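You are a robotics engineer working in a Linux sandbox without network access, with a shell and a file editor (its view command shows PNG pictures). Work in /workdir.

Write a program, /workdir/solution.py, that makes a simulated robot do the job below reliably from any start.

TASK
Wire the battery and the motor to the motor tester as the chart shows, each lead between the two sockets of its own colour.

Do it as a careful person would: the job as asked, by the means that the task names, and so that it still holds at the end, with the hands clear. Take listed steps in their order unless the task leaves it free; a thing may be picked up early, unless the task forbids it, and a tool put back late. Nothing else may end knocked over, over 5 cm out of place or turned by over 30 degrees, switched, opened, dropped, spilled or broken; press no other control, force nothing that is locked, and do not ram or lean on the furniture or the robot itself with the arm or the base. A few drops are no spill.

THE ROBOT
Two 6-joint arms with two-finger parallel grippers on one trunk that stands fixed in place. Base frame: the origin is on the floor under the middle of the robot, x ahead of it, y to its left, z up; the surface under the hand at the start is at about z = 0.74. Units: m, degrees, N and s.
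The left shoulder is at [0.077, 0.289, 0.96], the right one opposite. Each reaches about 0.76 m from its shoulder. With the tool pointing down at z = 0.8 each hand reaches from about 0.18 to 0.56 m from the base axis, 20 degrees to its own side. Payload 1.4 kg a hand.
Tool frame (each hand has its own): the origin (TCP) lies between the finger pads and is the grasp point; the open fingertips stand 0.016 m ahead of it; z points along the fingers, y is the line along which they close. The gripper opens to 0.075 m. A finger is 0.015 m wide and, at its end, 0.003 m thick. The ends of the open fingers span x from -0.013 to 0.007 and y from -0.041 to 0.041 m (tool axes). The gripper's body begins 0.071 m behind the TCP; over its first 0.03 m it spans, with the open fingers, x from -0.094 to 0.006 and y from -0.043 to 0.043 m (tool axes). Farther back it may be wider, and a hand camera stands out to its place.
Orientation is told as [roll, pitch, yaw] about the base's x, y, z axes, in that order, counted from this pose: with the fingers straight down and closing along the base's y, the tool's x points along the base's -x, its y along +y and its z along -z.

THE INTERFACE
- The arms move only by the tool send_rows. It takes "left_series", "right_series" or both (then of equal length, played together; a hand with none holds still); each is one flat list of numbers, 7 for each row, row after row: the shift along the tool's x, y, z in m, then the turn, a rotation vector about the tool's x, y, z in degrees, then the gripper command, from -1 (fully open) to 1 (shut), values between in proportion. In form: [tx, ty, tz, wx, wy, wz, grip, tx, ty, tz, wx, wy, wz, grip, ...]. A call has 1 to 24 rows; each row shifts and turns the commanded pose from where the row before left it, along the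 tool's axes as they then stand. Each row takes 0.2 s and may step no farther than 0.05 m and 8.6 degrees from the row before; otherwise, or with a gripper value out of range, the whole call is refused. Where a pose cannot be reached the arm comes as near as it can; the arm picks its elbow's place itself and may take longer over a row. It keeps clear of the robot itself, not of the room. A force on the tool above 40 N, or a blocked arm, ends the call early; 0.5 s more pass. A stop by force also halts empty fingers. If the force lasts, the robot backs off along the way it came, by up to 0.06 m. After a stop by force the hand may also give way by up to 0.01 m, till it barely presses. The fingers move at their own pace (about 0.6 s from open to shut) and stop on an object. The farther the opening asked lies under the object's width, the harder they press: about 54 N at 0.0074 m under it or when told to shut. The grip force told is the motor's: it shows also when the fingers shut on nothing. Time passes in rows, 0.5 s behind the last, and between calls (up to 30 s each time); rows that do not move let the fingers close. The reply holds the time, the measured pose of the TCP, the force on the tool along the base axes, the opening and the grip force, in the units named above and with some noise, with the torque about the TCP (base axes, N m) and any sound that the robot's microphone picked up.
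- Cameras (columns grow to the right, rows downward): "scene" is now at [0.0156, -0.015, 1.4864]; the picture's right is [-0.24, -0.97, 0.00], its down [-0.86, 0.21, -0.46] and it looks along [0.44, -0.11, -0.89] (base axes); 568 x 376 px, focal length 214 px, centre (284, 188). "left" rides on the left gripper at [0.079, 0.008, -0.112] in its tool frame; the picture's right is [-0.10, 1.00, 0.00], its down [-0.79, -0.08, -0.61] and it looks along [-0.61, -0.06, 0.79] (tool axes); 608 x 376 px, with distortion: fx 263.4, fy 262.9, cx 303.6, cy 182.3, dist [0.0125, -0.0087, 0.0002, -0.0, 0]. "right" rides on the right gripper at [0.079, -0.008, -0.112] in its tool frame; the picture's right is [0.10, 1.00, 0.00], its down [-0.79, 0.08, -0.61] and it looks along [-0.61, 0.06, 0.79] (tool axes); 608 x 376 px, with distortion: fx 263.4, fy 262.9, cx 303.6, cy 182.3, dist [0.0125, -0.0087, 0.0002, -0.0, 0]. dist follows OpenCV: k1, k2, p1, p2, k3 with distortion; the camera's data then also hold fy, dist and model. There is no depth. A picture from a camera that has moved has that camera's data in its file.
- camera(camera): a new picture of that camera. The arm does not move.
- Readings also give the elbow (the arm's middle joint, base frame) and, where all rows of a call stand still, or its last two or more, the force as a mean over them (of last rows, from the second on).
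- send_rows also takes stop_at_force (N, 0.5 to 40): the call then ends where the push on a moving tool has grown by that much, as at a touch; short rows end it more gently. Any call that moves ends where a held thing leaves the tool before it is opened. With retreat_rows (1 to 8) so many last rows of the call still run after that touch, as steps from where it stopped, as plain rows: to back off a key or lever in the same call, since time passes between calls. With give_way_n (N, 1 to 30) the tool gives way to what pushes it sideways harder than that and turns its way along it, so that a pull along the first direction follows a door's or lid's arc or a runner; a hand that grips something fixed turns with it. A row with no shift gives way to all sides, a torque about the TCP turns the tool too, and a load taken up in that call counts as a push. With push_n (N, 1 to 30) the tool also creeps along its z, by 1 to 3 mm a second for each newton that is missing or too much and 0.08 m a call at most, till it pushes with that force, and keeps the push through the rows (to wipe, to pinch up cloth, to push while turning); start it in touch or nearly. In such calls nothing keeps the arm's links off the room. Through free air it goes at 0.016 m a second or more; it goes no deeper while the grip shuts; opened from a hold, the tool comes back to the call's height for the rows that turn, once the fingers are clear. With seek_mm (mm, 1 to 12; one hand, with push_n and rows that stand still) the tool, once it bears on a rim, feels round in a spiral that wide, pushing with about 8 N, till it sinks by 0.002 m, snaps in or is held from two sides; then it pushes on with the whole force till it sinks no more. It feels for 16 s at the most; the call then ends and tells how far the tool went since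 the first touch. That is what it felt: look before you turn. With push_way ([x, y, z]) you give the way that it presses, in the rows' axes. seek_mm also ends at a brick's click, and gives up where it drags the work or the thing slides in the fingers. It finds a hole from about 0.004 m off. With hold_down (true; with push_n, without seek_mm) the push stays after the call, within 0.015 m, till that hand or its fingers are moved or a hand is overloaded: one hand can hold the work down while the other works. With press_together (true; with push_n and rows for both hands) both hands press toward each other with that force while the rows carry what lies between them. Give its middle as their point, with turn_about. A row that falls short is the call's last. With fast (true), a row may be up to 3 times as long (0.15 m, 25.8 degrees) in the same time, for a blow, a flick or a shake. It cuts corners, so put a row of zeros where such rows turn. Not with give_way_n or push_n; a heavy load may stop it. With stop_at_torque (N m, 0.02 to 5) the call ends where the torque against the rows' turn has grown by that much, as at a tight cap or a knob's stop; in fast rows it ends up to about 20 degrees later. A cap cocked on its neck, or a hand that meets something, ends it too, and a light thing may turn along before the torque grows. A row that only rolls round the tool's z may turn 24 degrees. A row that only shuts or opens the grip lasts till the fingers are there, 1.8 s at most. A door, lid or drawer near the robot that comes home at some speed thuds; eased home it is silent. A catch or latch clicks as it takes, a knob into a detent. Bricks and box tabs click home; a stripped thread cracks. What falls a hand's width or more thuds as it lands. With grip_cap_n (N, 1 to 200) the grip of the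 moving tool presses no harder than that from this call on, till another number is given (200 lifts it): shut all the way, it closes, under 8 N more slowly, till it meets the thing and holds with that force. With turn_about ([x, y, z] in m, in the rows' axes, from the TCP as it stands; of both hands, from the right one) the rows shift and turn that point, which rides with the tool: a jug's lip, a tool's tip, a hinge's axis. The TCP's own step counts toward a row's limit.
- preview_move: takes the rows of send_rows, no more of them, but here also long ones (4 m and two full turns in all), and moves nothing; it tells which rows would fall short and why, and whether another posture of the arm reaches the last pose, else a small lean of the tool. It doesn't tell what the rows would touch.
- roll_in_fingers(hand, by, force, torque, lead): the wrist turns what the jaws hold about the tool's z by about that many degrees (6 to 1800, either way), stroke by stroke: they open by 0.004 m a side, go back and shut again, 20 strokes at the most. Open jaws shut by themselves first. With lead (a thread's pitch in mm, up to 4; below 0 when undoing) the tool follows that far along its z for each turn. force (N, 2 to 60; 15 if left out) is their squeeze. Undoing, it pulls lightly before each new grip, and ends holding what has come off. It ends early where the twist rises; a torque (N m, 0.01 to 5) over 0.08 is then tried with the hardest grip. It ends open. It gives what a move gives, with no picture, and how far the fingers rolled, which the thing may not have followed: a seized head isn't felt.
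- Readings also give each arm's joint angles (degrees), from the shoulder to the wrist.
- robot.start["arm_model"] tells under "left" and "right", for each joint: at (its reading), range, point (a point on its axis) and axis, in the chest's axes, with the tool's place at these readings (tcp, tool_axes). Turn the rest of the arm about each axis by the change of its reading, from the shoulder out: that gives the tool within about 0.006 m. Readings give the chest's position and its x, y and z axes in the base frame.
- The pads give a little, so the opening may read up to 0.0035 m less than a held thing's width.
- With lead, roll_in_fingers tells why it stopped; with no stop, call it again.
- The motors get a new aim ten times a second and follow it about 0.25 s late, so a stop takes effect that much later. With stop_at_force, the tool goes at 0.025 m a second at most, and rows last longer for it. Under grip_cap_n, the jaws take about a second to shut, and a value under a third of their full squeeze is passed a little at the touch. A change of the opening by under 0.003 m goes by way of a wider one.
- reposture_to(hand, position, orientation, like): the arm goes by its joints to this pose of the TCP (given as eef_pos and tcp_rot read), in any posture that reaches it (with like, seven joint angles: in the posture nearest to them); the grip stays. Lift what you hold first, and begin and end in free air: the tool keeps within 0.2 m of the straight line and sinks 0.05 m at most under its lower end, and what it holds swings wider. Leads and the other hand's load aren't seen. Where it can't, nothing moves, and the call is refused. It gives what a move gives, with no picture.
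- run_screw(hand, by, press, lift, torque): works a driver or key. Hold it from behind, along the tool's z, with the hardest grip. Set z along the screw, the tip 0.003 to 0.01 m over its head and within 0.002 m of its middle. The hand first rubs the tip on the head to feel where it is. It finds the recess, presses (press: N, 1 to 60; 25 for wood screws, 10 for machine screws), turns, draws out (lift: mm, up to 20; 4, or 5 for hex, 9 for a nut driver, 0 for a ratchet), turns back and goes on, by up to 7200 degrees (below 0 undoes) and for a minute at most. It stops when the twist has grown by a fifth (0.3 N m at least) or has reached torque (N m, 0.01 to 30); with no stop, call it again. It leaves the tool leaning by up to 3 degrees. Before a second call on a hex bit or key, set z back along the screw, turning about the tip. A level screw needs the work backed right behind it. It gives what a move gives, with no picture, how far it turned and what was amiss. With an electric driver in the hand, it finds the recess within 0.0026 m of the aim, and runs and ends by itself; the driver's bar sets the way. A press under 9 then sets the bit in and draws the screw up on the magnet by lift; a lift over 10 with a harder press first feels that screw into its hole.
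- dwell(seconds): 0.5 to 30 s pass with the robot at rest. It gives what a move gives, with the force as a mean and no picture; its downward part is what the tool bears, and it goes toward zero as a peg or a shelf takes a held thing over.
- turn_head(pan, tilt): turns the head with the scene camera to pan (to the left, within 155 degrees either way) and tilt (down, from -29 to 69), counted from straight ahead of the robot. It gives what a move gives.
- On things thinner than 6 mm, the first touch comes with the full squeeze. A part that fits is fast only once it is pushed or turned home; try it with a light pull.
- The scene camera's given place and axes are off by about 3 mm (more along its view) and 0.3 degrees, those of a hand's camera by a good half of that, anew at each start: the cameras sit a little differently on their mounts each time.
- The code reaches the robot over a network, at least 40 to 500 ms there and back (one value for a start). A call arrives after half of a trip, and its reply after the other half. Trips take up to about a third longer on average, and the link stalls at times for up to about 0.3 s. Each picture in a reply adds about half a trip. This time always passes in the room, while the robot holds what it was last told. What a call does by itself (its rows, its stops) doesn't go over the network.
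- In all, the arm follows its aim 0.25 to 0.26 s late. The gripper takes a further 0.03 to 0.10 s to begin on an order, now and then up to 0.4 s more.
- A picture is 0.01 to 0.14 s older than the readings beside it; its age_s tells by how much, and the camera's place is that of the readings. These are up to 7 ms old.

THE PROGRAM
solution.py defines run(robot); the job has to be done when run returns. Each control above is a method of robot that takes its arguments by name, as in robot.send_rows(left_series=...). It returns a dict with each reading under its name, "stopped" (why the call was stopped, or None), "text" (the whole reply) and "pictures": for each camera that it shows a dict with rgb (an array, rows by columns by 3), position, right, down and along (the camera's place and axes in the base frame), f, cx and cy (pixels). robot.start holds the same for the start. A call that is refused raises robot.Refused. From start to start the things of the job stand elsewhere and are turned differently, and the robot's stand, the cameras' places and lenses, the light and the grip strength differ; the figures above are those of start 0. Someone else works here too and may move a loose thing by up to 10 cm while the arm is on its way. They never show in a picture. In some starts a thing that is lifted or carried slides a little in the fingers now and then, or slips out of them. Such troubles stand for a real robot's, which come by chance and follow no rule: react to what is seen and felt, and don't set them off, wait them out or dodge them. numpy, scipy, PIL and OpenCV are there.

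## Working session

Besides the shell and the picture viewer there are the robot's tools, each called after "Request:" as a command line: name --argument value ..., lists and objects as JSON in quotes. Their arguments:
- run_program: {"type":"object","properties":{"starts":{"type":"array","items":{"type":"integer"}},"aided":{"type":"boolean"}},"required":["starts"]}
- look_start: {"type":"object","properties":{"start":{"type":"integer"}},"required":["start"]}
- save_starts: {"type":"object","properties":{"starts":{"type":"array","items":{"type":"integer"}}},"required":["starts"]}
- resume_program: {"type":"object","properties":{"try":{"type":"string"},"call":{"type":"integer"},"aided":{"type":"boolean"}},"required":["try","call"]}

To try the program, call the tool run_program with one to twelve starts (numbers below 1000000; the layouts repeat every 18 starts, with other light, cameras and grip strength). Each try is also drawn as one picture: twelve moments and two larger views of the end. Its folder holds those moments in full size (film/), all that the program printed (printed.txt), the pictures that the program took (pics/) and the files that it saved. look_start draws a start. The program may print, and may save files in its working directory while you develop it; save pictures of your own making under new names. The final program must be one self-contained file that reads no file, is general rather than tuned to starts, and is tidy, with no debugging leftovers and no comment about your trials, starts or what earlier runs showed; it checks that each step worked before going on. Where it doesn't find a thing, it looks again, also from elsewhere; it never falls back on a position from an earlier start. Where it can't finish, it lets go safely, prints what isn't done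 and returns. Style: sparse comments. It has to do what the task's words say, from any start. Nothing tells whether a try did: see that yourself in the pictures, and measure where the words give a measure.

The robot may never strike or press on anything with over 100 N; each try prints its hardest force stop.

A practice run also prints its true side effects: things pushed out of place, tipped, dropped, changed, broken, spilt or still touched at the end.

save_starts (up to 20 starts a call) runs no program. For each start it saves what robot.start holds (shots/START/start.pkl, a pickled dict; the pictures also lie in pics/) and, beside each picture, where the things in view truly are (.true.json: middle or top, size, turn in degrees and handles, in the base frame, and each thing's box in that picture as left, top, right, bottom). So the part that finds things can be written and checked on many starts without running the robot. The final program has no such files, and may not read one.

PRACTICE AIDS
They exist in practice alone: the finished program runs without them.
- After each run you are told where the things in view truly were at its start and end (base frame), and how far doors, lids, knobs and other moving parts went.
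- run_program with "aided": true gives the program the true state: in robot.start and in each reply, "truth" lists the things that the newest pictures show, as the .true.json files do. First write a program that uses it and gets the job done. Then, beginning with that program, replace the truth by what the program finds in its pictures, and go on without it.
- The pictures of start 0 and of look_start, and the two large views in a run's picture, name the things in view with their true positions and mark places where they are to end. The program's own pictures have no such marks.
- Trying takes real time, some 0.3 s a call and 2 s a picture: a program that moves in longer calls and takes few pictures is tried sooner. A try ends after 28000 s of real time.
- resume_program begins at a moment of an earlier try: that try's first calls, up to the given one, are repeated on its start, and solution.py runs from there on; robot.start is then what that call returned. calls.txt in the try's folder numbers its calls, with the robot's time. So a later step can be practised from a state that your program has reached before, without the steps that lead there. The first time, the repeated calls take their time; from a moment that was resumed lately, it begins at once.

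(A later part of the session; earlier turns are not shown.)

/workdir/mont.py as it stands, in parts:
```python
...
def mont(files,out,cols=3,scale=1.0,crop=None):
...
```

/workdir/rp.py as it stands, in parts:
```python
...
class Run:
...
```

```bash
cd /workdir; sed -n 1,330p src/e_job.py
```

```text
Plan = namedtuple('Plan', 'cost arm plug lean backward device spot')
LEANS = rad([20, 26, 32])
HOVER = 0.045
CARRY_LEVEL = TABLE + 0.062
NARROW = 0.003
PAD_GIVE = rad(0.15)  # a held plug tips by so much for each newton of push


def grip_pose(plug, lean, height=0.0, at=GRIP_AT, backward=False):
    """The hand astride a plug, its lowest fingertips beside the point at, that high over the table."""
    tilt = plug[4] * ramp(plug[4], rad(4), rad(10))
    hand = hand_pose(np.zeros(3), plug[3] + np.pi * backward, lean + (tilt if backward else -tilt))
    at = at + (lean - LEANS[0]) * 0.01
    tip = plug_pose(plug).along(REAR + FRONT - at if backward else at).p
    return hand.shifted(np.r_[tip[:2], TABLE + height] - hand(FINGERTIP))


def tip_height(hand):
    return hand(FINGERTIP)[2] - TABLE


def flat_distance(a, b):
    return np.linalg.norm(a[:2] - b[:2])


class Planner:
    """Chooses which plug goes next, by which hand and where."""

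    def __init__(self, scene, arms):
        self.scene, self.arms = scene, arms
        self.active = None
        self.troubles = []
        self.setbacks = Counter()
        self.overviews = []

    def ease(self, arm, plug, lean, backward=False):
        """The joint margin for gripping a lying plug; below zero where that cannot be done."""
        low, high = (grip_pose(plug, lean, height, backward=backward) for height in (0, HOVER))
        return -1 if self.scene.bumps(low) else min(arm.margin(low), arm.margin(high))

    def socket_ease(self, arm, socket, lean):
        return arm.margin(grip_pose(plug_values(self.scene.seated(*socket)), lean, SOCKET_Z - PLUG_Z)) - 5

    def hand_for(self, socket):
        """The arm and the lean that reach a plug in this socket best."""
        return max(((arm, lean) for arm in self.arms for lean in LEANS),
                   key=lambda way: min(25, self.socket_ease(way[0], socket, way[1])) - 30 * way[1] + (way[0] is self.active))

    def trouble(self, values):
        return sum(flat_distance(values, place) < 0.012 for place in self.troubles)

    def covered(self, point):
        """How surely a finished lead hangs over that point."""
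        return max([self.scene.exposure(point, c) for c in COLOURS if not self.scene.empty(c)], default=0)

    def crowding(self, spot):
        return max(view.clutter(view.camera(self.scene.belief), finger_room(spot, GRIP_AT)) for view in self.overviews)

    def direct_plans(self, plug):
        for arm in self.arms:
            for lean in LEANS:
                ease = self.ease(arm, plug.values, lean)
                for device in self.scene.empty(plug.colour) if ease > 3 else []:
                    margin = min(ease, self.socket_ease(arm, (device, plug.colour), lean))
                    if margin > 3:
                        cost = 5 * (lean - LEANS[0]) + max(0, 15 - margin) / 10 + 0.2 * (arm is not self.active)
                        yield Plan(cost, arm, plug, lean, False, device, None)

    def free_spots(self, colour):
        """Places to lay a plug of this lead down, best first, as (cost, plug values)."""
        scene, bench, spots = self.scene, self.scene.bench(), []
        for ahead in (-0.09, -0.12, -0.15, -0.18):
            for left in np.arange(-0.264, 0.27, 0.024):
                for yaw in rad([0, 35, -35, 70, -70]):
                    spot = np.r_[bench([ahead, left, 0])[:2], PLUG_Z, yaw, 0]
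                    rear = plug_pose(spot).along(BOOT).p
                    ways = [flat_distance(rear, scene.socket(device, colour).along(-0.04).p)
                            for device in scene.empty(colour) + scene.full(colour)]
                    if rear[0] > 0.27 and (ways[1] < 0.19 or not scene.full(colour)):
                        spots.append((8 * ways[0] + abs(yaw) + 10 * self.crowding(spot) + self.covered(spot[:3])
                                      + self.trouble(spot), spot))
        return sorted(spots, key=lambda s: s[0])

    def relay_plan(self, plug):
        """A way to lay a plug down where it can be taken up again for its socket."""
        grips = [(arm, lean, backward) for backward in (False, True) for lean in rad([20, 8, 30, -4]) for arm in self.arms
                 if self.ease(arm, plug.values, lean, backward) > 2]
        halfway = None
        for cost, spot in self.free_spots(plug.colour) if grips else []:
            for arm, lean, backward in grips:
                if self.ease(arm, spot, lean, backward) > 4:
                    plan = Plan(cost, arm, plug, lean, backward, None, spot)
                    if any(p.cost < 1.5 for p in self.direct_plans(plug._replace(values=spot))):
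                        return plan
                    halfway = halfway or plan
                    break
        return halfway

    def order_costs(self, colours):
        """For each lead, how many more loose plugs end under finished leads if it goes first."""
        under = {(a, b): sum(self.scene.exposure(plug.values[:3], a) for plug in self.scene.loose[b])
                 for a in colours for b in colours}
        costs = dict.fromkeys(colours, np.inf)
        for order in permutations(colours):
            costs[order[0]] = min(costs[order[0]], sum(under[pair] for pair in combinations(order, 2)))
        return {colour: cost - min(costs.values()) for colour, cost in costs.items()}

    def twin_cost(self, plug, goal):
        """Carrying a plug drags the lead's other plug along, which should stay easy to take."""
        for twin in self.scene.loose[plug.colour]:
            if twin is not plug:
                way, aside = goal - plug.values[:3], (twin.values - plug.values)[1]
                end = twin.values[:3] + 0.25 * way
                end = goal + (end - goal) * min(1, 0.18 / flat_distance(end, goal))
                return 2 * self.covered(end) + 0.8 * (aside * way[1] > 0)
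        return 0

    def choose(self, colours):
        """The next plan, or the colour of a lead that must first be found or freed."""
        scene, options = self.scene, []
        for colour, order in self.order_costs(colours).items():
            base = 1.5 * order - 4 * bool(scene.full(colour)) + 0.5 * self.setbacks[colour]
            options.append((base + 5.5, colour))
            for plug in scene.loose[colour]:
                cost = base + 8 * plug.crowding + 3 * (1 - plug.quality) + 2 * self.trouble(plug.values)
                plans = list(self.direct_plans(plug))
                for plan in plans:
                    goal = scene.socket(plan.device, colour).p
                    options.append((cost + plan.cost + self.twin_cost(plug, goal) + 3 * flat_distance(goal, plug.values), plan))
                if not plans:
                    options.append((cost + 2.5, plug))
        for _, option in sorted(options, key=lambda o: o[0]):
            option = self.relay_plan(option) if isinstance(option, Plug) else option
            if option:
                return option


class Job:
    def __init__(self, robot):
        self.belief = Belief()
        self.scene = Scene(self.belief)
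        self.arms = [Arm(robot, side, self.belief) for side in ('left', 'right')]
        self.planner = Planner(self.scene, self.arms)
        self.snapped = set()
        self.last_seen = {}
        self.searches = Counter()

    # Looking round

    def park(self, arm):
        arm.travel(hand_pose([0.27, 0.33 * arm.sign, 0.96], 0, rad(10)), NARROW)

    def use(self, arm):
        if self.planner.active is not arm:
            self.park(self.arms[arm is self.arms[0]])
            self.planner.active = arm

    def arm_near(self, point):
        active = self.planner.active
        return active if active.sign * point[1] > -0.06 else self.arms[active is self.arms[0]]

    def look_down(self, arm, point, yaw=0.0, level=0.9, width=NARROW):
        """Looks down on the table round a point, from as near as the arm gets."""
        self.use(arm)
        shoulder = arm.chain.points[1, :2]
        way = point[:2] - 0.03 * np.array([np.cos(yaw), np.sin(yaw)]) - shoulder
        way *= np.clip(np.linalg.norm(way), 0.2, 0.44) / np.linalg.norm(way)
        arm.travel(hand_pose(np.r_[shoulder + way, level], yaw, rad(8)), width)
        return self.scene.look(arm)

    def overview(self, arm, point, yaw=0.0, level=0.9):
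        view = self.look_down(arm, point, yaw, level)
        self.scene.scan(view, [colour for colour in COLOURS if self.scene.empty(colour)])
        self.planner.overviews = self.planner.overviews[-1:] + [view]
        self.last_seen.update({colour: plugs[0].values[:3] for colour, plugs in self.scene.loose.items() if plugs})
        return view

    def calibrate(self, arm):
        for x, y in ((0.29, 0.11), (0.27, 0.2), (0.31, 0.03)):
            arm.travel(hand_pose([x, y * arm.sign, 0.845], 0, 0), FULL_OPEN)
            if arm.look().sight_fingers():
                break

    def survey(self):
        """Finds the three devices and the leads. True if the devices were found."""
        scene, fresh, done = self.scene, list(self.arms), []
        for x, y, z, lean in ((0.34, 0.06, 0.91, 28), (0.40, 0.16, 0.86, 32), (0.30, -0.04, 0.88, 30), (0.46, 0.08, 0.9, 24)):
            for arm in sorted(set(self.arms) - set(done), key=lambda arm: (arm is not self.planner.active, arm.side)):
                self.use(arm)
                if arm in fresh:
                    self.calibrate(fresh.pop(0))
                arm.travel(hand_pose([x, y * arm.sign, z], 0, rad(lean)), NARROW)
                scene.spot_devices(scene.look(arm, 45))
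                if all(device in self.belief for device in PANELS):
                    self.overview(arm, scene.bench()([-0.11, 0.12 * arm.sign, 0]), level=0.92)
                    done.append(arm)
        return bool(done)

    def inspect(self, sockets):
        """Looks whether these sockets hold their plugs, and pushes home those that stand out."""
        scene, depths = self.scene, {}
        for socket in sockets:
            for ahead, left, yaw in ((0.01, 0, 0), (-0.02, 0.03, -20), (-0.02, -0.03, 20)):
                if socket not in depths:
                    point = scene.socket(*socket)([ahead, left, 0])
                    view = self.look_down(self.arm_near(point), point, rad(yaw), 0.875, FULL_OPEN)
                    seen = {other: scene.depth_seen(view, *other) for other in sockets
                            if flat_distance(scene.socket(*other).p, point) < 0.1}
                    depths.update({other: depth for other, depth in seen.items() if depth is not None and other not in depths})
        for socket, depth in depths.items():
            if depth == 0:
                scene.filled.discard(socket)
                self.snapped.discard(socket)
                self.last_seen[socket[1]] = scene.socket(*socket).along(-0.07).p
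            elif socket not in scene.filled or depth < (0.0105 if socket in self.snapped else 0.0138):
                scene.filled.add(socket)
                self.snapped.discard(socket)
                self.push_again(*self.straddle(socket, depth), socket, depth)

    # Picking up

    def follow(self, view, colour, guess=None):
        """Refines the place of the plug under the hand. False if it is not there."""
        if guess is not None:
            self.belief.put('plug', guess, [0.01, 0.01, 0.001, 0.2, 0.04 + 0.15 * abs(guess[4])])
        fit, quality = view.fit_plug(self.belief, [view.arm.side, 'plug'], lying, colour, (5, 3, 2))
        if quality > 0.45:
            self.belief.accept(fit)
        return quality > 0.45

    def touch_table(self, arm, pose):
        """Lowers the fingertips to the table. False if they stand on something else."""
        arm.nudge((pose.shifted(UP * 0.012), 0.002))
        for force in (4, 6):
            arm.go((pose.shifted(UP * -0.005), 0.002), stop_at_force=force)
            if tip_height(arm.pose()) < 0.002:
                self.belief.accept(self.belief.solve([arm.side], lambda v: np.array([tip_height(arm.pose(v)) / 0.0008])))
                return True
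        return tip_height(arm.pose()) < 0.0035

    def pick_up(self, plan):
        arm, colour, scene, belief = plan.arm, plan.plug.colour, self.scene, self.belief

        def astride(height, at):
            return grip_pose(belief['plug'], plan.lean, height, at, plan.backward)

        def crowding(at):
            turned = plug_values(lying(belief) @ Pose([REAR + FRONT, 0, 0], axes(np.pi))) if plan.backward else belief['plug']
            return view.clutter(view.camera(belief), finger_room(turned, at), belief['plug'])

        self.use(arm)
        arm.travel(grip_pose(plan.plug.values, plan.lean, HOVER, backward=plan.backward), OPENING)
        view = scene.look(arm)
        scene.scan(view, [colour], 0.58)
        near = [p for p in scene.loose[colour] if flat_distance(p.values, plan.plug.values) < 0.02
                and abs(wrap(p.values[3] - plan.plug.values[3])) < rad(20)]
        plug = min(near, key=lambda p: flat_distance(p.values, plan.plug.values), default=None)
        if plug is None or not self.follow(view, colour, plug.values):
            return False
        at = min(LANDINGS, key=lambda at: crowding(at) + 5 * abs(at - GRIP_AT))
        allowed = 0.15 + 0.07 * self.planner.trouble(plug.values)
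        if crowding(at) > allowed or scene.bumps(astride(0, at)):
            return False
        arm.go((astride(0.018, at), 0.004))
        view = scene.look(arm)
        if not self.follow(view, colour) or crowding(at) > allowed + 0.06 or not self.touch_table(arm, astride(0, at)):
            return False
        held = plug_values(Pose(np.zeros(3), DOWN) @ arm.pose().inv() @ lying(belief))
        held[1], held[3] = 0, np.pi * plan.backward
        belief.put('held', held, [0.0012, 0.0004, 0.0008, 0.015, 0.025])
        if self.close_on(arm) and self.watch(arm, colour) > 0.35:
            scene.loose[colour] = [p for p in scene.loose[colour] if p is not plug]
            return True
        arm.move_fingers(OPENING)
        return False

    def close_on(self, arm):
        """Feels softly first, so that no cable gets the full squeeze. True if the width is a plug's."""
        arm.move_fingers(0, 8)
        if not 0.0103 < arm.width < 0.0133:
            return False
        arm.move_fingers(0)
        return self.holds(arm)

    @staticmethod
    def holds(arm):
        return 0.009 < arm.width < 0.0125

    def watch(self, arm, colour, socket=None, touching=False):
        """Measures the held plug anew and tells how well it fits. Before a socket's ring, only small shifts show."""
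        belief, view = self.belief, self.scene.look(arm)
        camera, hand = view.camera(belief), view.hand(belief)
        view.holding = True
        if socket:
            view.hide(camera.pixels(socket(circle(RING + 0.001, 12))))

        def ends(pose):
            return camera.pixels(pose([[REAR, 0, 0], [TIP, 0, 0]]))

        before = hand @ in_hand(belief)
        best, moved = view.plug_edges(camera, before, colour, 2.5).quality(camera, before) + 0.15, 0
        loose = [0.002, 0.0003, 0.002, 0.02, 0.06]
        for slide, sink, tilt in ((0, 0, 0), (0, 4, 0), (0, -4, 0), (-10, 0, 0), (0, 0, 10), (0, 0, -10)):
            if socket or best > 0.95:
                break
            belief.put('slid', belief['held'] + [slide * 1e-3, 0, -sink * 1e-3, 0, rad(tilt)], loose)
            fit, quality = view.fit_plug(belief, ['slid'], lambda v: hand @ in_hand(v, 'slid'), colour)
            if quality > max(best, 0.45):
                best, slid = quality + 0.05, fit.values['slid']
                moved = abs(ends(hand @ in_hand(fit.values, 'slid')) - ends(before)).max()
        if moved > 1.5:
            belief.put('held', slid, loose)
        elif touching:
            belief.loosen('held', [0.001, 0, 0.0007, 0, 0.01])

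        def place(values):
            return view.hand(values) @ in_hand(values)

        def contact(values):
            return [socket.inv()(place(values).along(TIP).p)[0] / 0.0006] if touching else []

        fit, quality = view.fit_plug(belief, [arm.side, 'held'], place, colour, (2.5, 2), contact)
        if quality > 0.35:
            belief.accept(fit)
        return quality

    # Carrying
```

```bash
cd /workdir; sed -n 331,620p src/e_job.py; cat dev.py ev.sh pm.py rp.py ed.py
```

```text
    def bring(self, arm, plug, step):
        arm.cross_to(plug @ in_hand(self.belief).inv(), step)
        return self.holds(arm)

    def carry(self, arm, goal):
        """Draws the held plug out from under whatever lies on its pin and takes it over goal."""
        back = (arm.pose() @ in_hand(self.belief)).along(-0.018).shifted(UP * 0.012)
        arm.go((back @ in_hand(self.belief).inv(), 0.006), (back.raised(CARRY_LEVEL) @ in_hand(self.belief).inv(), 0.012))
        return self.holds(arm) and self.bring(arm, goal.raised(CARRY_LEVEL), 0.02)

    def lay_down(self, arm, spot):
        hand = plug_pose(spot) @ in_hand(self.belief).inv()
        arm.go((hand.shifted(UP * (0.014 - tip_height(hand))), 0.008))
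        arm.go((hand.shifted(UP * (0.002 - tip_height(hand))), 0.003), stop_at_force=4)
        self.let_go(arm)

    def put_aside(self, arm, colour):
        """Lays the held plug down at a free place, to be gripped afresh."""
        plug = arm.pose() @ in_hand(self.belief)
        self.bring(arm, plug.along(-0.03).shifted(UP * 0.02), 0.012)
        spots = sorted(self.planner.free_spots(colour)[:80], key=lambda s: s[0] + 6 * flat_distance(s[1], plug.p))
        for _, spot in spots:
            if arm.margin(plug_pose(spot) @ in_hand(self.belief).inv()) > 4:
                if self.bring(arm, plug_pose(spot).raised(CARRY_LEVEL), 0.02):
                    self.lay_down(arm, spot)
                return
        self.let_go(arm)

    def let_go(self, arm):
        arm.move_fingers(OPENING)
        hand = arm.pose()
        arm.go((hand.shifted(-0.02 * hand.R[:, 2]), 0.005))

    # Plugging in

    def push(self, arm, socket, depth, force, tilt=0.0, step=0.005):
        """Presses the pin toward this depth, the hand kept in line with the hole. Gives the depth reached."""
        plug = (socket @ Pose(np.zeros(3), axes(0, tilt - PAD_GIVE * force))).along(depth - TIP)
        hand, push = plug @ in_hand(self.belief).inv(), force * socket.R[:, 0]
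        arm.press(hand, np.r_[push, np.cross(plug.p - hand.p, push)], step)
        return self.pin_tip(arm, socket)[0] - 0.0004 * force

    def pin_tip(self, arm, socket):
        return socket.inv()((arm.pose() @ in_hand(self.belief)).along(TIP).p)

    def push_home(self, arm, name, socket):
        """Pushes harder until the plug snaps in, then eases off. Gives the pin's depth."""
        snaps = arm.heard.count('snap')
        for force, tilt in ((13, 0), (15, -2.5), (17, 0.5)):
            depth = self.push(arm, socket, PIN, force, rad(tilt))
            if arm.heard.count('snap') > snaps or depth < 0.003 or not self.holds(arm):
                break
        depth = self.push(arm, socket, PIN if arm.heard.count('snap') > snaps else np.clip(depth, 0, PIN), 0, step=0.008)
        if arm.heard.count('snap') > snaps:
            self.snapped.add(name)
        return depth

    def astride_socket(self, name, lean, depth, height=0.0):
        plug = plug_values(self.scene.socket(*name).along(depth - TIP))
        return grip_pose(plug, lean, SOCKET_Z - PLUG_Z + height, GRIP_AT - 0.002)

    def straddle(self, name, depth):
        """Brings open fingers round a plug in its socket. Gives the arm and its lean."""
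        arm, lean = self.planner.hand_for(name)
        self.use(arm)
        arm.travel(self.astride_socket(name, lean, depth, 0.025), OPENING)
        self.scene.look(arm)
        arm.nudge((self.astride_socket(name, lean, depth, 0.004), 0.003), stop_at_force=10)
        return arm, lean

    def grip_in_socket(self, arm, lean, name, depth):
        self.scene.look(arm)
        arm.nudge((self.astride_socket(name, lean, depth), 0.002))
        held = plug_values(Pose(np.zeros(3), DOWN) @ arm.pose().inv() @ self.scene.socket(*name).along(depth - TIP))
        self.belief.put('held', held * [1, 0, 1, 0, 1], [0.0012, 0.0004, 0.0008, 0.015, 0.025])
        return self.close_on(arm)

    def push_again(self, arm, lean, name, depth):
        """A plug that is let go lines up with its hole, so it goes home more easily from a new grip."""
        for _ in range(2):
            if name not in self.snapped:
                arm.move_fingers(OPENING)
                if self.grip_in_socket(arm, lean, name, min(depth, 0.012)):
                    self.push_home(arm, name, self.scene.socket(*name))
                depth = PIN
        self.let_go(arm)

    def plug_in(self, arm, name):
        """With the plug held over the place before its socket. True if it ends in the socket."""
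        def socket(aside=(0, 0)):
            pose = self.scene.socket(*name)
            return Pose(pose(np.r_[0, aside]), pose.R)

        def hand_at(depth, aside=(0, 0)):
            return socket(aside).along(depth - TIP) @ in_hand(self.belief).inv()

        for aside in 1e-3 * np.array([[0, 0], [0, 0], [0, -3], [0, 3], [3, 0], [-3, 0]]):
            arm.go((hand_at(-0.028, (0, -0.004)), 0.005))
            if not self.holds(arm) or self.watch(arm, name[1]) < 0.35:
                return False
            lean = np.arcsin(hand_at(0).R[:, 2] @ socket().R[:, 0])
            if not rad(9) < lean < rad(42) or arm.margin(hand_at(PIN)) < 1 or self.scene.bumps(hand_at(0.0045)):
                return False
            for depth in (-0.007, -0.004, -0.004):
                arm.nudge((hand_at(depth, aside), 0.003))
                self.watch(arm, name[1], socket())
                if np.linalg.norm(self.pin_tip(arm, socket(aside))[1:]) < 0.0015:
                    break
            arm.nudge((hand_at(-0.002, aside), 0.002))
            if self.push(arm, socket(aside), 0.007, 4, step=0.002) > 0.0035:
                depth = self.push_home(arm, name, socket(aside / 2))
                if depth > 0.008 and self.holds(arm):
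                    self.scene.filled.add(name)
                    self.push_again(arm, np.clip(lean, rad(18), rad(32)), name, depth - 0.002)
                    return True
                self.snapped.discard(name)
                self.push(arm, socket(), -0.002, -8 * (depth > 0.004))
            elif self.holds(arm):
                self.watch(arm, name[1], socket(), touching=True)
            arm.go((hand_at(-0.014), 0.004))
        return False

    def deliver(self, arm, name):
        if self.holds(arm) and self.plug_in(arm, name):
            return True
        if self.holds(arm):
            self.put_aside(arm, name[1])
        else:
            self.let_go(arm)
        return False

    def carry_out(self, plan):
        arm, colour, scene, planner = plan.arm, plan.plug.colour, self.scene, self.planner
        if not self.pick_up(plan):
            planner.troubles.append(plan.plug.values)
            planner.setbacks[colour] += 1
            if tip_height(arm.pose()) > 0.008:
                return
        elif plan.device is None:
            planner.troubles.append(plan.plug.values)
            if self.carry(arm, plug_pose(plan.spot)):
                self.lay_down(arm, plan.spot)
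        else:
            self.carry(arm, scene.seated(plan.device, colour).along(-0.045))
            planner.setbacks[colour] = 0 if self.deliver(arm, (plan.device, colour)) else planner.setbacks[colour] + 1
        self.look_for_rest(arm, colour)

    def look_for_rest(self, arm, colour):
        if any(self.scene.empty(c) for c in COLOURS):
            here = arm.pose().p[:2] - [0.07, 0]
            ends = [plug.values[:2] for plug in self.scene.loose[colour]] or [self.scene.bench().along(-0.1).p[:2]]
            way = np.mean(ends, 0) - here
            self.overview(arm, here + way * min(0.6, 0.15 / np.linalg.norm(way)))

    # Freeing covered plugs

    def recover(self, colour):
        """Looks for a lead's plugs from new places; where that does not help, draws the lead into the open."""
        scene, planner, bench = self.scene, self.planner, self.scene.bench()
        planner.setbacks[colour] += 1
        self.searches[colour] += 1
        k = self.searches[colour]
        point = self.last_seen.get(colour, bench.along(-0.1).p)
        if scene.full(colour):
            point = (point + scene.socket(scene.full(colour)[0], colour).along(-0.12).p) / 2
        if k % 4 in (0, 3) or colour not in self.last_seen:
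            point = bench([(-0.09, -0.17, -0.05)[k % 3], (0.1, -0.1, -0.26, 0.26, 0.0)[k % 5], 0])
        arm = self.arm_near(point)
        known = [plug.values for plug in scene.loose[colour]]
        view = self.overview(arm, point, rad((0, -40, 25, -65)[k % 4]) * arm.sign, 0.875)
        if any(plug.crowding < 0.15 and planner.trouble(plug.values) < 2 for plug in scene.loose[colour]):
            return
        if k % 2 and not known:
            return
        if scene.full(colour):
            self.inspect([socket for socket in SOCKETS if socket[1] == colour])
            if len(scene.full(colour)) == 1:
                self.draw_out((scene.full(colour)[0], colour))
        else:
            self.tug(view, colour)

    def draw_out(self, name):
        """Unplugs a lead's first plug, lifts the whole lead clear, and lays it out anew on the way back in."""
        scene, colour = self.scene, name[1]
        arm, lean = self.straddle(name, PIN)
        if not self.grip_in_socket(arm, lean, name, PIN):
            return self.let_go(arm)
        socket = scene.socket(*name)
        if not any(self.push(arm, socket, 0.004, force, step=0.004) < 0.002 for force in (-7, -10, -13)):
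            self.push(arm, socket, PIN, 0)
            self.push_home(arm, name, socket)
            return self.let_go(arm)
        scene.filled.discard(name)
        self.snapped.discard(name)
        scene.loose[colour] = []
        arm.heard = ''
        arm.go((socket.along(-0.07) @ in_hand(self.belief).inv(), 0.008))
        spots = [socket([ahead, left, 0]) for ahead in (-0.11, -0.14, -0.17, -0.19) for left in np.arange(-0.16, 0.17, 0.02)
                 if np.hypot(ahead + 0.04, left) < 0.17]
        spot = min(spots, key=lambda p: 3 * self.planner.covered(p) + 5 * self.planner.crowding(np.r_[p[:2], PLUG_Z, 0, 0])
                   + 2 * self.planner.trouble(p) - 5 * abs(p[1] - socket.p[1]) + 40 * max(0, 0.31 - p[0]) + 20 * max(0, -0.26 - scene.bench().inv()(p)[1]))
        self.planner.troubles += [spot + [x, y, 0] for x in (-0.03, 0, 0.03) for y in (-0.02, 0, 0.02)]
        side = np.sign(spot[1] - socket.p[1])
        stops = [(socket.along(-0.17).p, 0.08), (spot + [0.03, 0, 0], 0.33), (spot + [0.03, 0, 0], 0.27),
                 (spot + [0.0, -0.08 * side, 0], 0.15), (socket.along(-0.07).p, CARRY_LEVEL - TABLE)]
        for point, height in stops:
            self.bring(arm, Pose(np.r_[max(point[0], 0.32), point[1], TABLE + height], socket.R), 0.02)
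        self.deliver(arm, name)
        self.last_seen[colour] = spot
        self.overview(arm, spot)

    def tug(self, view, colour):
        """Pinches a loose lead's cable lightly at a free place and draws it away from the panels."""
        scene, planner = self.scene, self.planner
        rears = [plug_pose(plug.values).along(-0.055).p for plug in scene.loose[colour]] or [scene.bench().along(-0.15).p]

        def pieces(view):
            return view.cable_pieces(view.camera(self.belief), colour, scene.bench().p[0] - 0.04)

        def astride(piece, height):
            return grip_pose(piece, rad(10), height, -0.004)

        options = [(min(flat_distance(piece, rear) for rear in rears) + 0.02 * abs(piece[3]) + 0.05 * planner.trouble(piece)
                    + 0.01 * (arm is not planner.active), arm, piece) for piece in pieces(view) for arm in self.arms]
        for _, arm, piece in sorted(options, key=lambda o: o[0]):
            if planner.ease(arm, piece, rad(10)) > 6:
                break
        else:
            return
        planner.troubles.append(piece)
        self.use(arm)
        arm.travel(astride(piece, 0.03), OPENING)
        near = [p for p in pieces(scene.look(arm)) if flat_distance(p, piece) < 0.02 and abs(p[3] - piece[3]) < rad(35)]
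        piece = min(near, key=lambda p: flat_distance(p, piece), default=None)
        if piece is None or not self.touch_table(arm, astride(piece, 0)):
            return
        arm.move_fingers(0.0035)
        ends = [piece + np.r_[0.08 * np.cos(a), 0.08 * np.sin(a), 0, 0, 0] for a in rad(np.arange(75, 290, 15))]
        ends = [end for end in ends if end[0] > 0.26 and arm.margin(astride(end, 0.012)) > 3]
        if ends and arm.width < 0.006:
            end = min(ends, key=lambda end: planner.covered(end[:3]) + 5 * planner.crowding(end)
                      - 20 * min(flat_distance(end, rear) for rear in rears) + 10 * end[0])
            arm.go((astride(piece, 0.012), 0.004), (astride(end, 0.012), 0.008), (astride(end, 0.004), 0.004))
            scene.loose[colour] = []
        self.let_go(arm)
        self.overview(arm, (piece[:2] + arm.pose().p[:2]) / 2 + [0.04, 0])

    # The whole job

    def work(self):
        scene = self.scene
        if not self.survey():
            return
        checked = False
        for _ in range(70):
            missing = [colour for colour in COLOURS if scene.empty(colour)]
            if any('pop' in arm.heard for arm in self.arms) or not missing and not checked:
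                for arm in self.arms:
                    arm.heard = ''
                self.inspect([socket for socket in SOCKETS if socket in scene.filled])
                checked = True
            elif not missing:
                return
            else:
                checked = False
                step = self.planner.choose(missing)
                if isinstance(step, Plan):
                    self.carry_out(step)
                else:
                    self.recover(step)

    def finish(self):
        for arm in self.arms:
            if arm.grip == 1:
                self.let_go(arm)
            self.park(arm)
        for device, colour in SOCKETS:
            if (device, colour) not in self.scene.filled:
                print(f'Not done: the {colour} lead is not plugged into the {device}.')
            elif (device, colour) not in self.snapped:
                print(f'Not sure: the {colour} plug is in the {device}, but was not heard to snap in.')


def run(robot):
    job = Job(robot)
    try:
        job.work()
    except robot.Refused as refusal:
        print('Stopped, a move was refused:', refusal)
    job.finish()


# ---- development hooks
import pickle as _pk, time as _tm, traceback as _tb
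np.set_printoptions(precision=4, suppress=True, linewidth=220)
_LOG=[];_TXT=[];_ST={'calls':0,'truth':None,'t':0,'job':None}
import os as _os
_OUT=open('trace.txt','w');_os.makedirs('log',exist_ok=True)
import builtins as _bi
def print(*a):
    _bi.print(*a,file=_OUT,flush=True)
    if str(a[0]).startswith(('END','Not ','Stopped')):_bi.print(*a)
def _mm(v): return np.round(np.asarray(v)*1000,1)
def _pv(v): return '(%.0f %.0f %.1f y%.0f p%.1f)'%(v[0]*1e3,v[1]*1e3,v[2]*1e3,np.degrees(v[3]),np.degrees(v[4]))
def _truth(colour=None):
    T=_ST['truth'] or []
    return ' '.join('%s[%.0f %.0f %.0f y%.0f t%.0f]'%(t['name'][:3],*(np.array(t['centre'])*1e3),t['yaw']+90,t['tilt']) for t in T if 'plug' in t['name'] and (colour is None or colour in t['name']))
class _Robot:
    def __init__(s,r): _ST['Refused']=r.Refused;s._r=r;s.start=r.start;s.Refused=r.Refused;_ST['truth']=r.start.get('truth')
    def __getattr__(s,n):
        f=getattr(s._r,n)
        def call(**k):
            r=f(**k);_ST['calls']+=1
            if r.get('truth') is not None:_ST['truth']=r['truth']
            if n=='send_rows':
                side='left' if 'left_series' in k else 'right'
                _ST['F']=r[side+'_force'];_ST['t']=r['time_s']
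                extra=[l for l in r['text'].split('\n') if not l.startswith(('time_s','left_','right_','chest','head',"left joints","right joints",'stops so far')) and 'as much as was asked' not in l]
                _TXT.append((_ST['calls'],k,r['text']))
                if extra or np.linalg.norm(r[side+'_force'])>22:print('      #%d'%_ST['calls'],side,extra,r[side+'_force'])
            return r
        return call
_look=Arm.look
def _l(self):
    v=_look(self);j=_ST['job']
    _LOG.append(dict(side=self.side,pic={k:x for k,x in v.picture.items()},q=v.q,width=v.width,call=_ST['calls'],mean=self.belief.mean.copy(),cov=self.belief.cov.astype(np.float64),index=dict(self.belief.index),filled=set(j.scene.filled),truth=_ST['truth'],balance=self.balance,where=[f.name for f in _tb.extract_stack()[-5:-1]]))
    _LOG[-1]['pic']['rgb']=cv2.imencode('.png',v.picture['rgb'])[1]
    _pk.dump(_LOG[-1],open('log/%04d.pkl'%(len(_LOG)-1),'wb'));_LOG[-1]=None
    return v
Arm.look=_l
def _wrap(cls,name,before=None,after=None):
    f=getattr(cls,name)
    def g(self,*a,**k):
        if before:before(self,*a,**k)
        r=f(self,*a,**k)
        if after:after(self,r,*a,**k)
        return r
    setattr(cls,name,g)
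def _n(): return '#%d p%d'%(_ST['calls'],len(_LOG)-1)
_wrap(Job,'survey',after=lambda s,r:print(_n(),'survey',r,{d:s.belief[d] for d in PANELS if d in s.belief}))
_wrap(Scene,'scan',after=lambda s,r,v,cs,*a,**k:print('   ',_n(),'scan',v.arm.side,' '.join('%s(%.0f %.0f y%.0f%s q%.2f c%.2f)'%(c[:3],p.values[0]*1e3,p.values[1]*1e3,np.degrees(p.values[3]),' p%.0f'%np.degrees(p.values[4]) if p.values[4]>0.1 else '',p.quality,p.crowding) for c in cs for p in s.loose[c])))
_wrap(Job,'carry_out',before=lambda s,p:print(_n(),'t=%.0f PLAN'%_ST['t'],p.arm.side,p.plug.colour,_pv(p.plug.values),'lean %.0f'%np.degrees(p.lean),'back' if p.backward else '',p.device,'' if p.spot is None else 'RELAY '+_pv(p.spot),'cost %.1f'%p.cost,_truth(p.plug.colour)))
_wrap(Job,'follow',after=lambda s,r,v,c,*a:print('   ',_n(),'follow',r,_pv(s.belief['plug'])))
_wrap(Job,'close_on',before=lambda s,arm,*a:_ST.update(h=tip_height(arm.pose())),after=lambda s,r,arm:print('   ',_n(),'close',r,'h %.1f'%(_ST['h']*1e3),'w %.1f'%(arm.width*1e3)))
_wrap(Job,'pick_up',after=lambda s,r,p:r or print('   ',_n(),'PICK FAILED h %.1f'%(tip_height(p.arm.pose())*1e3),_truth(p.plug.colour)))
_wrap(Job,'watch',after=lambda s,r,arm,c,*a,**k:print('   ',_n(),'watch','TOUCH' if k else 'near' if a else 'far','q%.2f'%r,_pv(s.belief['held']),'w %.1f'%(arm.width*1e3),'world',_pv(plug_values(arm.pose()@in_hand(s.belief))),_truth(c)))
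_wrap(Job,'push',before=lambda s,arm,so,*a,**k:_ST.update(tip=s.pin_tip(arm,so)),after=lambda s,r,arm,so,d,F,*a,**k:print('   ',_n(),'push',F,'from',_mm(_ST['tip']),'depth %.1f'%(r*1e3),_mm(s.pin_tip(arm,so)),_ST['F']))
_wrap(Job,'carry',after=lambda s,r,arm,*a:r or print('   ',_n(),'LOST in carry',arm.width))
_wrap(Job,'plug_in',after=lambda s,r,arm,n:print('   ',_n(),('IN' if n in s.snapped else 'IN WITHOUT SNAP') if r else 'PLUG_IN FAILED',n,_truth(n[1])))
_wrap(Job,'recover',before=lambda s,c:print(_n(),'t=%.0f RECOVER'%_ST['t'],c,_truth(c)))
_wrap(Job,'tug',before=lambda s,v,c:print(_n(),'TUG',c,_truth(c)),after=lambda s,r,v,c:print(_n(),'tug done',c,_truth(c)))
_wrap(Job,'draw_out',before=lambda s,n:print(_n(),'DRAW_OUT',n,_truth(n[1])),after=lambda s,r,n:print(_n(),'draw done',_truth(n[1])))
_wrap(Job,'inspect',before=lambda s,n:print(_n(),'t=%.0f INSPECT'%_ST['t'],len(n)))
_wrap(Scene,'depth_seen',after=lambda s,r,v,d,c:r is None or print('   ',_n(),'depth',d,c,'%.1f'%(r*1e3)))
_wrap(Job,'touch_table',after=lambda s,r,arm,p:r or print('   ',_n(),'TOUCH HIGH %.1f'%(tip_height(arm.pose())*1e3)))
_wrap(View,'sight_fingers',after=lambda s,r:print('   ',_n(),'fingers',r,_mm(s.arm.belief[s.arm.side][12:])))
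_wrap(Arm,'move_fingers',after=lambda s,r,w,f=200:f<200 and print('   ',_n(),'soft w %.1f'%(s.width*1e3)))
def _cap(s,*a):
    if _ST['t']>_CAP: raise _ST['Refused']('time cap')
_CAP=1300
_wrap(Planner,'choose',before=_cap)
_init=Job.__init__
def _i(self,robot): _ST['job']=self;_init(self,robot)
Job.__init__=_i
_run=run
def run(robot):
    t=_tm.time();c=_tm.process_time()
    try:_run(_Robot(robot))
    finally:
        import sys as _sy
        _pk.dump(dict(n=len(_LOG),txt=_TXT,start={k:v for k,v in robot.start.items()}),open('log.pkl','wb'))
        print('END calls',_ST['calls'],'pictures',len(_LOG),'filled',len(_ST['job'].scene.filled),'real %.0f cpu %.0f'%(_tm.time()-t,_tm.process_time()-c))
#!/bin/bash
# key events of a run
grep -E "PLAN|FAILED|RECOVER|TUG|DRAW_OUT|INSPECT|LOST|TOUCH HIGH|WITHOUT|reach|stop|pop|thud|close False" runs/$1/trace.txt | sed -E 's/ 74[0-9]\.[0-9] / /; s/cost [0-9.]+//; s/ +/ /g' | cut -c1-${2:-150}
import sys,pickle,cv2,numpy as np
from mont import mont
# usage: pm.py run cols scale idx...   (pictures turned upright)
run,cols,scale=sys.argv[1],int(sys.argv[2]),float(sys.argv[3])
import glob
d=sorted(glob.glob('runs/%s*'%run),key=len)[0]
from rp import Lazy
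L=pickle.load(open(d+'/log.pkl','rb')).get('log') or Lazy(d)
ims=[]
for a in sys.argv[4:]:
    i=int(a);im=cv2.imdecode(L[i]['pic']['rgb'],1)[::-1,::-1,::-1].copy()
    cv2.putText(im,'p%d #%d'%(i,L[i]['call']),(5,20),0,0.6,(255,255,255),2);ims.append(im)
mont(ims,'v/m.png',cols,scale)
import sys,pickle,glob,types,cv2,numpy as np
from mont import mont
S=types.ModuleType('S');exec(''.join(open(f).read() for f in sorted(glob.glob('src/*.py'))),S.__dict__)
np.set_printoptions(precision=4,suppress=True,linewidth=200)
class Lazy:
    def __init__(s,d): s.d=d;s.n=len(glob.glob(d+'/log/*.pkl'))
    def __len__(s): return s.n
    def __getitem__(s,i):
        if i>=s.n: raise IndexError
        return pickle.load(open(s.d+'/log/%04d.pkl'%i,'rb'))
class Run:
    def __init__(s,name):
        s.dir=sorted(glob.glob('runs/%s*'%name),key=len)[0]
        s.D=pickle.load(open(s.dir+'/log.pkl','rb'));s.L=s.D.get('log') or Lazy(s.dir)
        s.robot=types.SimpleNamespace(start=s.D['start']);s.job=S.Job(s.robot)
    def state(s,i):
        e=s.L[i];b=s.job.belief;b.mean,b.cov,b.index=e['mean'].copy(),e['cov'].copy(),dict(e['index']);s.job.scene.filled=set(e['filled'])
        return b
    def view(s,i,after=False):
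        e=s.L[i];s.state(min(i+1,len(s.L)-1) if after else i)
        arm=s.job.arms[e['side']=='right'];arm.q,arm.width,arm.balance=e['q'],e['width'],e['balance']
        pic=dict(e['pic']);pic['rgb']=cv2.imdecode(pic['rgb'],1)
        v=S.View(arm,pic);arm.read=v.read
        return v
    def truth(s,i,colour=''):
        return [(t['name'],np.round(np.array(t['centre'])*1e3,1),t['yaw']+90,t['tilt']) for t in s.L[i]['truth'] or [] if 'plug' in t['name'] and colour in t['name']]
class Canvas:
    def __init__(s,view,box=None,k=1):
        im=view.picture['rgb'][...,::-1] if hasattr(view,'picture') else view
        s.box=box or (0,0,im.shape[1],im.shape[0]);s.k=k
        x0,y0,x1,y1=s.box
        s.im=cv2.resize(im[y0:y1,x0:x1],None,fx=k,fy=k,interpolation=cv2.INTER_CUBIC)
    def xy(s,uv): return tuple(int(round(c*16)) for c in (np.asarray(uv)-s.box[:2]+0.5)*s.k-0.5)
    def dots(s,uv,c=(255,255,255),r=1.5):
        for p in np.atleast_2d(uv):
            if abs(p).max()<3000:cv2.circle(s.im,s.xy(p),int(r*16),c,-1,cv2.LINE_AA,4)
    def line(s,uv,c=(255,255,255)):
        for a,b in zip(uv,uv[1:]):
            if max(abs(a).max(),abs(b).max())<3000:cv2.line(s.im,s.xy(a),s.xy(b),c,1,cv2.LINE_AA,4)
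    def outline(s,o,cam,pose):
        s.dots(cam.pixels(pose(o.points)),(255,255,255))
        for p,w in zip(o.seen,o.weights): s.dots(p,(0,255,0) if w>0.5 else (255,0,255),1.2)
    def done(s,text=''):
        im=s.im[::-1,::-1].copy();cv2.putText(im,text,(5,20),0,0.6,(255,255,255),2);return im
def sub(f,a,b,n=1):
    f=f if '.' in f else __import__('glob').glob('src/%s_*.py'%f)[0]
    s=open(f).read();assert s.count(a)==1 or (n==0 and s.count(a)),(f,s.count(a),a);open(f,'w').write(s.replace(a,b))
def between(f,a,b,new):
    f=f if '.' in f else __import__('glob').glob('src/%s_*.py'%f)[0]
    s=open(f).read();assert s.count(a)==1,(f,s.count(a),a);i=s.index(a);k=s.index(b,i+1) if b else len(s);open(f,'w').write(s[:i]+new+s[k:])
```

```bash
cd /workdir; ls runs; ls runs/015_start9 runs/015_start9/film | head -40; ./ev.sh 015_start9 170 | head -60; ls shots
```

```text
002_start1
003_start0
004_start0
004_start11
005_start0
006_start0
007_start0
008_start0
009_start0
010_start0
011_start0
012_start0
013_start0
013_start1
013_start2
013_start5
014_start5
015_start10
015_start11
015_start12
015_start13
015_start2
015_start3
015_start4
015_start5
015_start6
015_start7
015_start8
015_start9
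runs/015_start9:
calls.txt
film
film.png
log
log.pkl
pics
printed.txt
solution.py
trace.txt

runs/015_start9/film:
00_0s.png
01_41s.png
02_75s.png
03_133s.png
04_186s.png
05_262s.png
06_367s.png
07_507s.png
08_660s.png
09_814s.png
10_959s.png
11_1074s.png
#17 p6 t=25 PLAN left blue (496 31 y-18 p0.0) lean 20 tester blu[496 34 746 y-17 t90] blu[482 -12 746 y-17 t90]
#42 p12 t=69 PLAN right blue (492 -23 y-28 p-0.1) lean 20 motor blu[531 54 770 y0 t91] blu[496 -23 746 y-28 t90]
#72 p19 t=121 PLAN right yellow (494 -132 y-31 p0.5) lean 20 motor yel[493 -136 746 y-32 t90] yel[468 -177 746 y-32 t90]
#99 p25 t=169 PLAN right yellow (495 -190 y-26 p0.3) lean 26 tester yel[530 -115 770 y0 t90] yel[492 -195 746 y-27 t90]
#127 p32 t=217 PLAN left orange (456 160 y34 p0.4) lean 20 tester ora[428 197 746 y35 t90] ora[458 156 746 y34 t90]
#155 p39 t=267 PLAN right orange (395 148 y79 p0.2) lean 20 motor ora[397 144 746 y78 t90] ora[531 -2 770 y0 t91]
 #164 p41 TOUCH HIGH 3.6
 #164 p41 PICK FAILED h 3.6 ora[397 144 746 y78 t90] ora[531 -2 770 y0 t91]
#167 p42 t=289 PLAN right orange (396 148 y79 p0.1) lean 20 motor ora[397 144 746 y78 t90] ora[531 -2 770 y0 t91]
#195 p48 t=340 PLAN left black (551 366 y-7 p0.3) lean 20 battery bla[558 360 746 y-10 t90] bla[550 312 746 y-10 t90]
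#221 p54 t=387 PLAN left black (488 274 y67 p0.1) lean 20 tester bla[531 220 770 y1 t89] bla[495 268 746 y67 t90]
#278 p73 t=477 RECOVER red red[424 36 747 y149 t83] red[447 35 746 y231 t90]
#280 p74 TUG red red[424 36 747 y149 t83] red[447 35 746 y231 t90]
#280 p74 t=480 PLAN left red (445 41 y53 p0.1) lean 20 tester red[424 36 747 y149 t83] red[447 35 746 y231 t90]
 #299 left ['stopped in row 6 (left hand): the arm was blocked; the commanded pose is now the measured one'] [-3.2, -4.6, 0.3]
 #311 left ['stopped in row 4 (left hand): the arm was blocked; the commanded pose is now the measured one'] [-3.0, -3.7, 2.9]
 #330 left ['stopped in row 8 (left hand): the arm was blocked; the commanded pose is now the measured one'] [-1.4, -5.6, 1.3]
 #344 left ['stopped in row 3 (left hand): the arm was blocked; the commanded pose is now the measured one'] [-2.7, -4.5, 1.4]
 #359 left ['heard: pop'] [-0.7, -20.8, -1.2]
 #371 p105 PLUG_IN FAILED ('tester', 'red') red[457 93 746 y-82 t90] red[502 127 772 y181 t91]
 #379 left ['heard: pop', 'stopped in row 4 (left hand): the held thing left the tool; the commanded pose is now the measured one'] [0.2, -0.7, 0.2]
#381 p106 t=651 INSPECT 8
#388 p109 t=663 PLAN right red (454 97 y91 p0.3) lean 20 None RELAY (386 63 746.0 y0 p0.0) red[456 94 746 y-84 t90] red[439 90 746 y236 t90]
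#408 p113 t=700 RECOVER blue blu[307 305 878 y-5 t42] blu[258 297 772 y-89 t48]
#410 p114 t=703 RECOVER blue blu[307 305 878 y-5 t42] blu[258 297 772 y-89 t48]
#412 p115 TUG blue blu[307 305 878 y-5 t42] blu[258 297 772 y-89 t48]
#412 p115 t=708 RECOVER red red[464 -84 844 y-7 t62] red[280 -35 746 y211 t90]
#415 p116 TUG red red[288 -332 932 y26 t64] red[224 -353 697 y118 t36]
#415 p116 t=714 PLAN left blue (425 104 y48 p0.1) lean 20 tester blu[470 73 798 y19 t40] blu[426 98 747 y221 t92]
 #418 p117 PICK FAILED h 47.1 blu[486 112 748 y53 t70] blu[392 80 753 y201 t109]
#418 p117 t=718 PLAN right blue (395 92 y150 p-0.1) lean 8 None RELAY (448 18 746.0 y0 p0.0) blu[486 112 748 y53 t70] blu[392 80 753 y201 t109]
 #420 left ['stopped in row 6 (left hand): the held thing left the tool; the commanded pose is now the measured one'] [-2.1, 1.3, -0.6]
 #422 right ['heard: thud, thud, thud'] [2.3, 1.7, -0.2]
 #424 p118 PICK FAILED h 47.2 blu[313 300 879 y-8 t44] blu[263 299 774 y-88 t49]
#424 p118 t=733 RECOVER red red[145 -422 6 y-8 t90] red[301 -431 6 y94 t90]
#428 p119 t=744 PLAN left blue (323 307 y-104 p0.7) lean 20 None RELAY (387 64 746.0 y0 p0.0) blu[426 304 796 y-73 t42] blu[331 311 746 y255 t90]
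 #431 p120 PICK FAILED h 46.4 blu[283 262 748 y262 t73] blu[337 321 752 y10 t106]
#431 p120 t=749 PLAN left blue (329 319 y-19 p-0.2) lean 20 tester blu[283 262 748 y262 t73] blu[337 321 752 y10 t106]
 #435 p121 PICK FAILED h 45.5 blu[366 263 748 y-17 t75] blu[345 228 746 y28 t90]
#435 p121 t=757 PLAN left blue (345 227 y27 p0.3) lean 20 tester blu[366 263 748 y-17 t75] blu[345 228 746 y28 t90]
 #439 p122 PICK FAILED h 45.8 blu[411 216 749 y36 t69] blu[386 208 746 y106 t90]
#439 p122 t=763 PLAN left blue (387 216 y106 p0.1) lean 20 back None RELAY (387 65 746.0 y35 p0.0) blu[411 216 749 y36 t69] blu[386 208 746 y106 t90]
 #443 p123 PICK FAILED h 43.1 blu[370 133 748 y-70 t73] blu[415 179 753 y44 t108]
#443 p123 t=772 PLAN left blue (416 176 y16 p-0.1) lean 20 tester blu[370 133 748 y-70 t73] blu[415 179 753 y44 t108]
 #447 p124 PICK FAILED h 48.8 blu[471 157 749 y26 t69] blu[382 182 756 y173 t114]
#447 p124 t=780 PLAN right blue (390 192 y90 p-0.4) lean 32 tester blu[471 157 749 y26 t69] blu[382 182 756 y173 t114]
 #452 p125 PICK FAILED h 43.4 blu[308 303 877 y2 t38] blu[250 297 796 y-70 t48]
#452 p125 t=790 RECOVER red red[145 -422 6 y-8 t90] red[301 -431 6 y94 t90]
#456 p126 TUG red red[145 -422 6 y-8 t90] red[301 -431 6 y94 t90]
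#456 p126 t=798 PLAN left blue (301 94 y49 p12.0) lean 20 tester blu[368 27 798 y-1 t37] blu[302 89 747 y247 t82]
 #459 p127 PICK FAILED h 46.6 blu[361 104 748 y52 t77] blu[306 68 753 y144 t109]
#459 p127 t=804 PLAN right blue (313 75 y83 p-0.4) lean 20 motor blu[361 104 748 y52 t77] blu[306 68 753 y144 t109]
 #464 p128 PICK FAILED h 45.6 blu[309 306 878 y1 t38] blu[251 301 797 y-71 t48]
#464 p128 t=814 RECOVER red red[145 -422 6 y-8 t90] red[301 -431 6 y94 t90]
#468 p129 t=822 RECOVER red red[145 -422 6 y-8 t90] red[301 -431 6 y94 t90]
#470 p130 TUG red red[145 -422 6 y-8 t90] red[301 -431 6 y94 t90]
#470 p130 t=827 RECOVER red red[145 -422 6 y-8 t90] red[301 -431 6 y94 t90]
#473 p131 t=834 PLAN right blue (415 98 y68 p0.6) lean 20 motor blu[306 308 880 y0 t37] blu[248 304 798 y-72 t48]
 #476 p132 PICK FAILED h 45.6 blu[306 307 880 y0 t37] blu[248 304 798 y-72 t48]
#476 p132 t=839 RECOVER red red[145 -422 6 y-8 t90] red[301 -431 6 y94 t90]
0
1
10
11
12
13
14
15
16
17
2
3
4
5
6
7
8
9
```

```bash
cd /workdir; cat mont.py; for s in 2 3 4 5 6 7 8 9 10 11 12 13; do echo -n "$s: "; grep -n "survey" runs/015_start$s/trace.txt | cut -c1-30; done; head -12 runs/015_start9/trace.txt | cut -c1-400
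```

```text
import sys,cv2,numpy as np
def mont(files,out,cols=3,scale=1.0,crop=None):
    ims=[]
    for f in files:
        im=cv2.imread(f) if isinstance(f,str) else f
        if crop: im=im[crop[1]:crop[3],crop[0]:crop[2]]
        if scale!=1: im=cv2.resize(im,None,fx=scale,fy=scale,interpolation=cv2.INTER_CUBIC)
        ims.append(im)
    h=max(i.shape[0] for i in ims);w=max(i.shape[1] for i in ims)
    rows=(len(ims)+cols-1)//cols
    M=np.zeros((rows*h,cols*w,3),np.uint8)
    for k,i in enumerate(ims):
        M[k//cols*h:k//cols*h+i.shape[0],k%cols*w:k%cols*w+i.shape[1]]=i
    cv2.imwrite(out,M)
if __name__=='__main__':
    mont(sys.argv[4:],sys.argv[1],int(sys.argv[2]),float(sys.argv[3]))
2: 5:#14 p5 survey True {'battery
3: 6:#16 p6 survey True {'battery
4: 6:#16 p6 survey True {'battery
5: 7:#18 p7 survey True {'battery
6: 6:#19 p7 survey True {'battery
7: 5:#14 p5 survey True {'battery
8: 6:#16 p6 survey True {'battery
9: 5:#17 p6 survey True {'battery
10: 5:#14 p5 survey True {'battery
11: 5:#14 p5 survey True {'battery
12: 5:#14 p5 survey True {'battery
13: 5:#14 p5 survey True {'battery
    #3 p0 fingers True [0.1 0.3 0. ]
    #8 p2 fingers True [ 0.4 -0.7 -3. ]
    #12 p4 scan right red(442 52 y-17 q0.97 c0.32) red(456 105 y-16 q0.95 c0.04) bla(573 345 y6 p11 q0.78 c0.01) bla(564 302 y-9 q0.71 c0.00) blu(504 28 y-19 q0.95 c0.00) blu(489 -18 y-19 q0.95 c0.00) yel(496 -142 y-33 q0.99 c0.00) yel(470 -183 y-34 q0.97 c0.00) ora(441 194 y33 q0.99 c0.00) ora(470 151 y32 q0.89 c0.00)
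    #17 p6 scan left red(446 106 y-12 q0.97 c0.09) red(434 54 y-15 q0.90 c0.16) bla(557 352 y-10 q0.91 c0.00) bla(548 306 y-10 q0.91 c0.00) blu(481 -14 y-17 q0.92 c0.00) blu(496 31 y-18 q0.89 c0.01) yel(467 -180 y-32 q1.00 c0.00) yel(492 -139 y-32 q0.95 c0.00) ora(459 152 y33 q0.98 c0.04) ora(429 193 y34 q0.97 c0.01)
#17 p6 survey True {'battery': array([0.537 , 0.2307, 0.0075]), 'tester': array([0.5374, 0.0572, 0.0018]), 'motor': array([ 0.5377, -0.1184, -0.003 ])}
#17 p6 t=25 PLAN left blue (496 31 746.0 y-18 p0.0) lean 20  tester  cost 0.0 blu[496 34 746 y-17 t90] blu[482 -12 746 y-17 t90]
    #20 p7 scan left blu(493 34 y-17 q0.95 c0.00) blu(479 -12 y-17 q0.91 c0.00)
    #20 p7 follow True (493 34 745.8 y-17 p1.8)
    #22 p8 follow True (493 34 745.7 y-17 p1.9)
    #25 p8 soft w 12.1
    #26 p8 close True h 0.9 w 10.7
    #27 p9 watch far q1.00 (11 -0 -16.6 y0 p21.1) w 10.7 world (494 35 745.8 y-17 p1.1) blu[496 35 746 y-17 t91] blu[482 -12 746 y-17 t90]
```

```bash
cd /workdir; cat > t20.py <<'E'
from rp import *
ims=[]
for s in (9,2,3,4,7,8):
    R=Run('015_start%d'%s)
    idx=[i for i in range(9) if 'overview' in R.L[i]['where']][:2]
    for i in idx:
        im=cv2.imdecode(R.L[i]['pic']['rgb'],1)[::-1,::-1,::-1].copy()
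        cv2.putText(im,'s%d p%d'%(s,i),(5,20),0,0.6,(255,255,255),2);ims.append(im)
mont(ims,'v/m.png',3,1.0)
E
python3 t20.py
```

```text
(no output)
```

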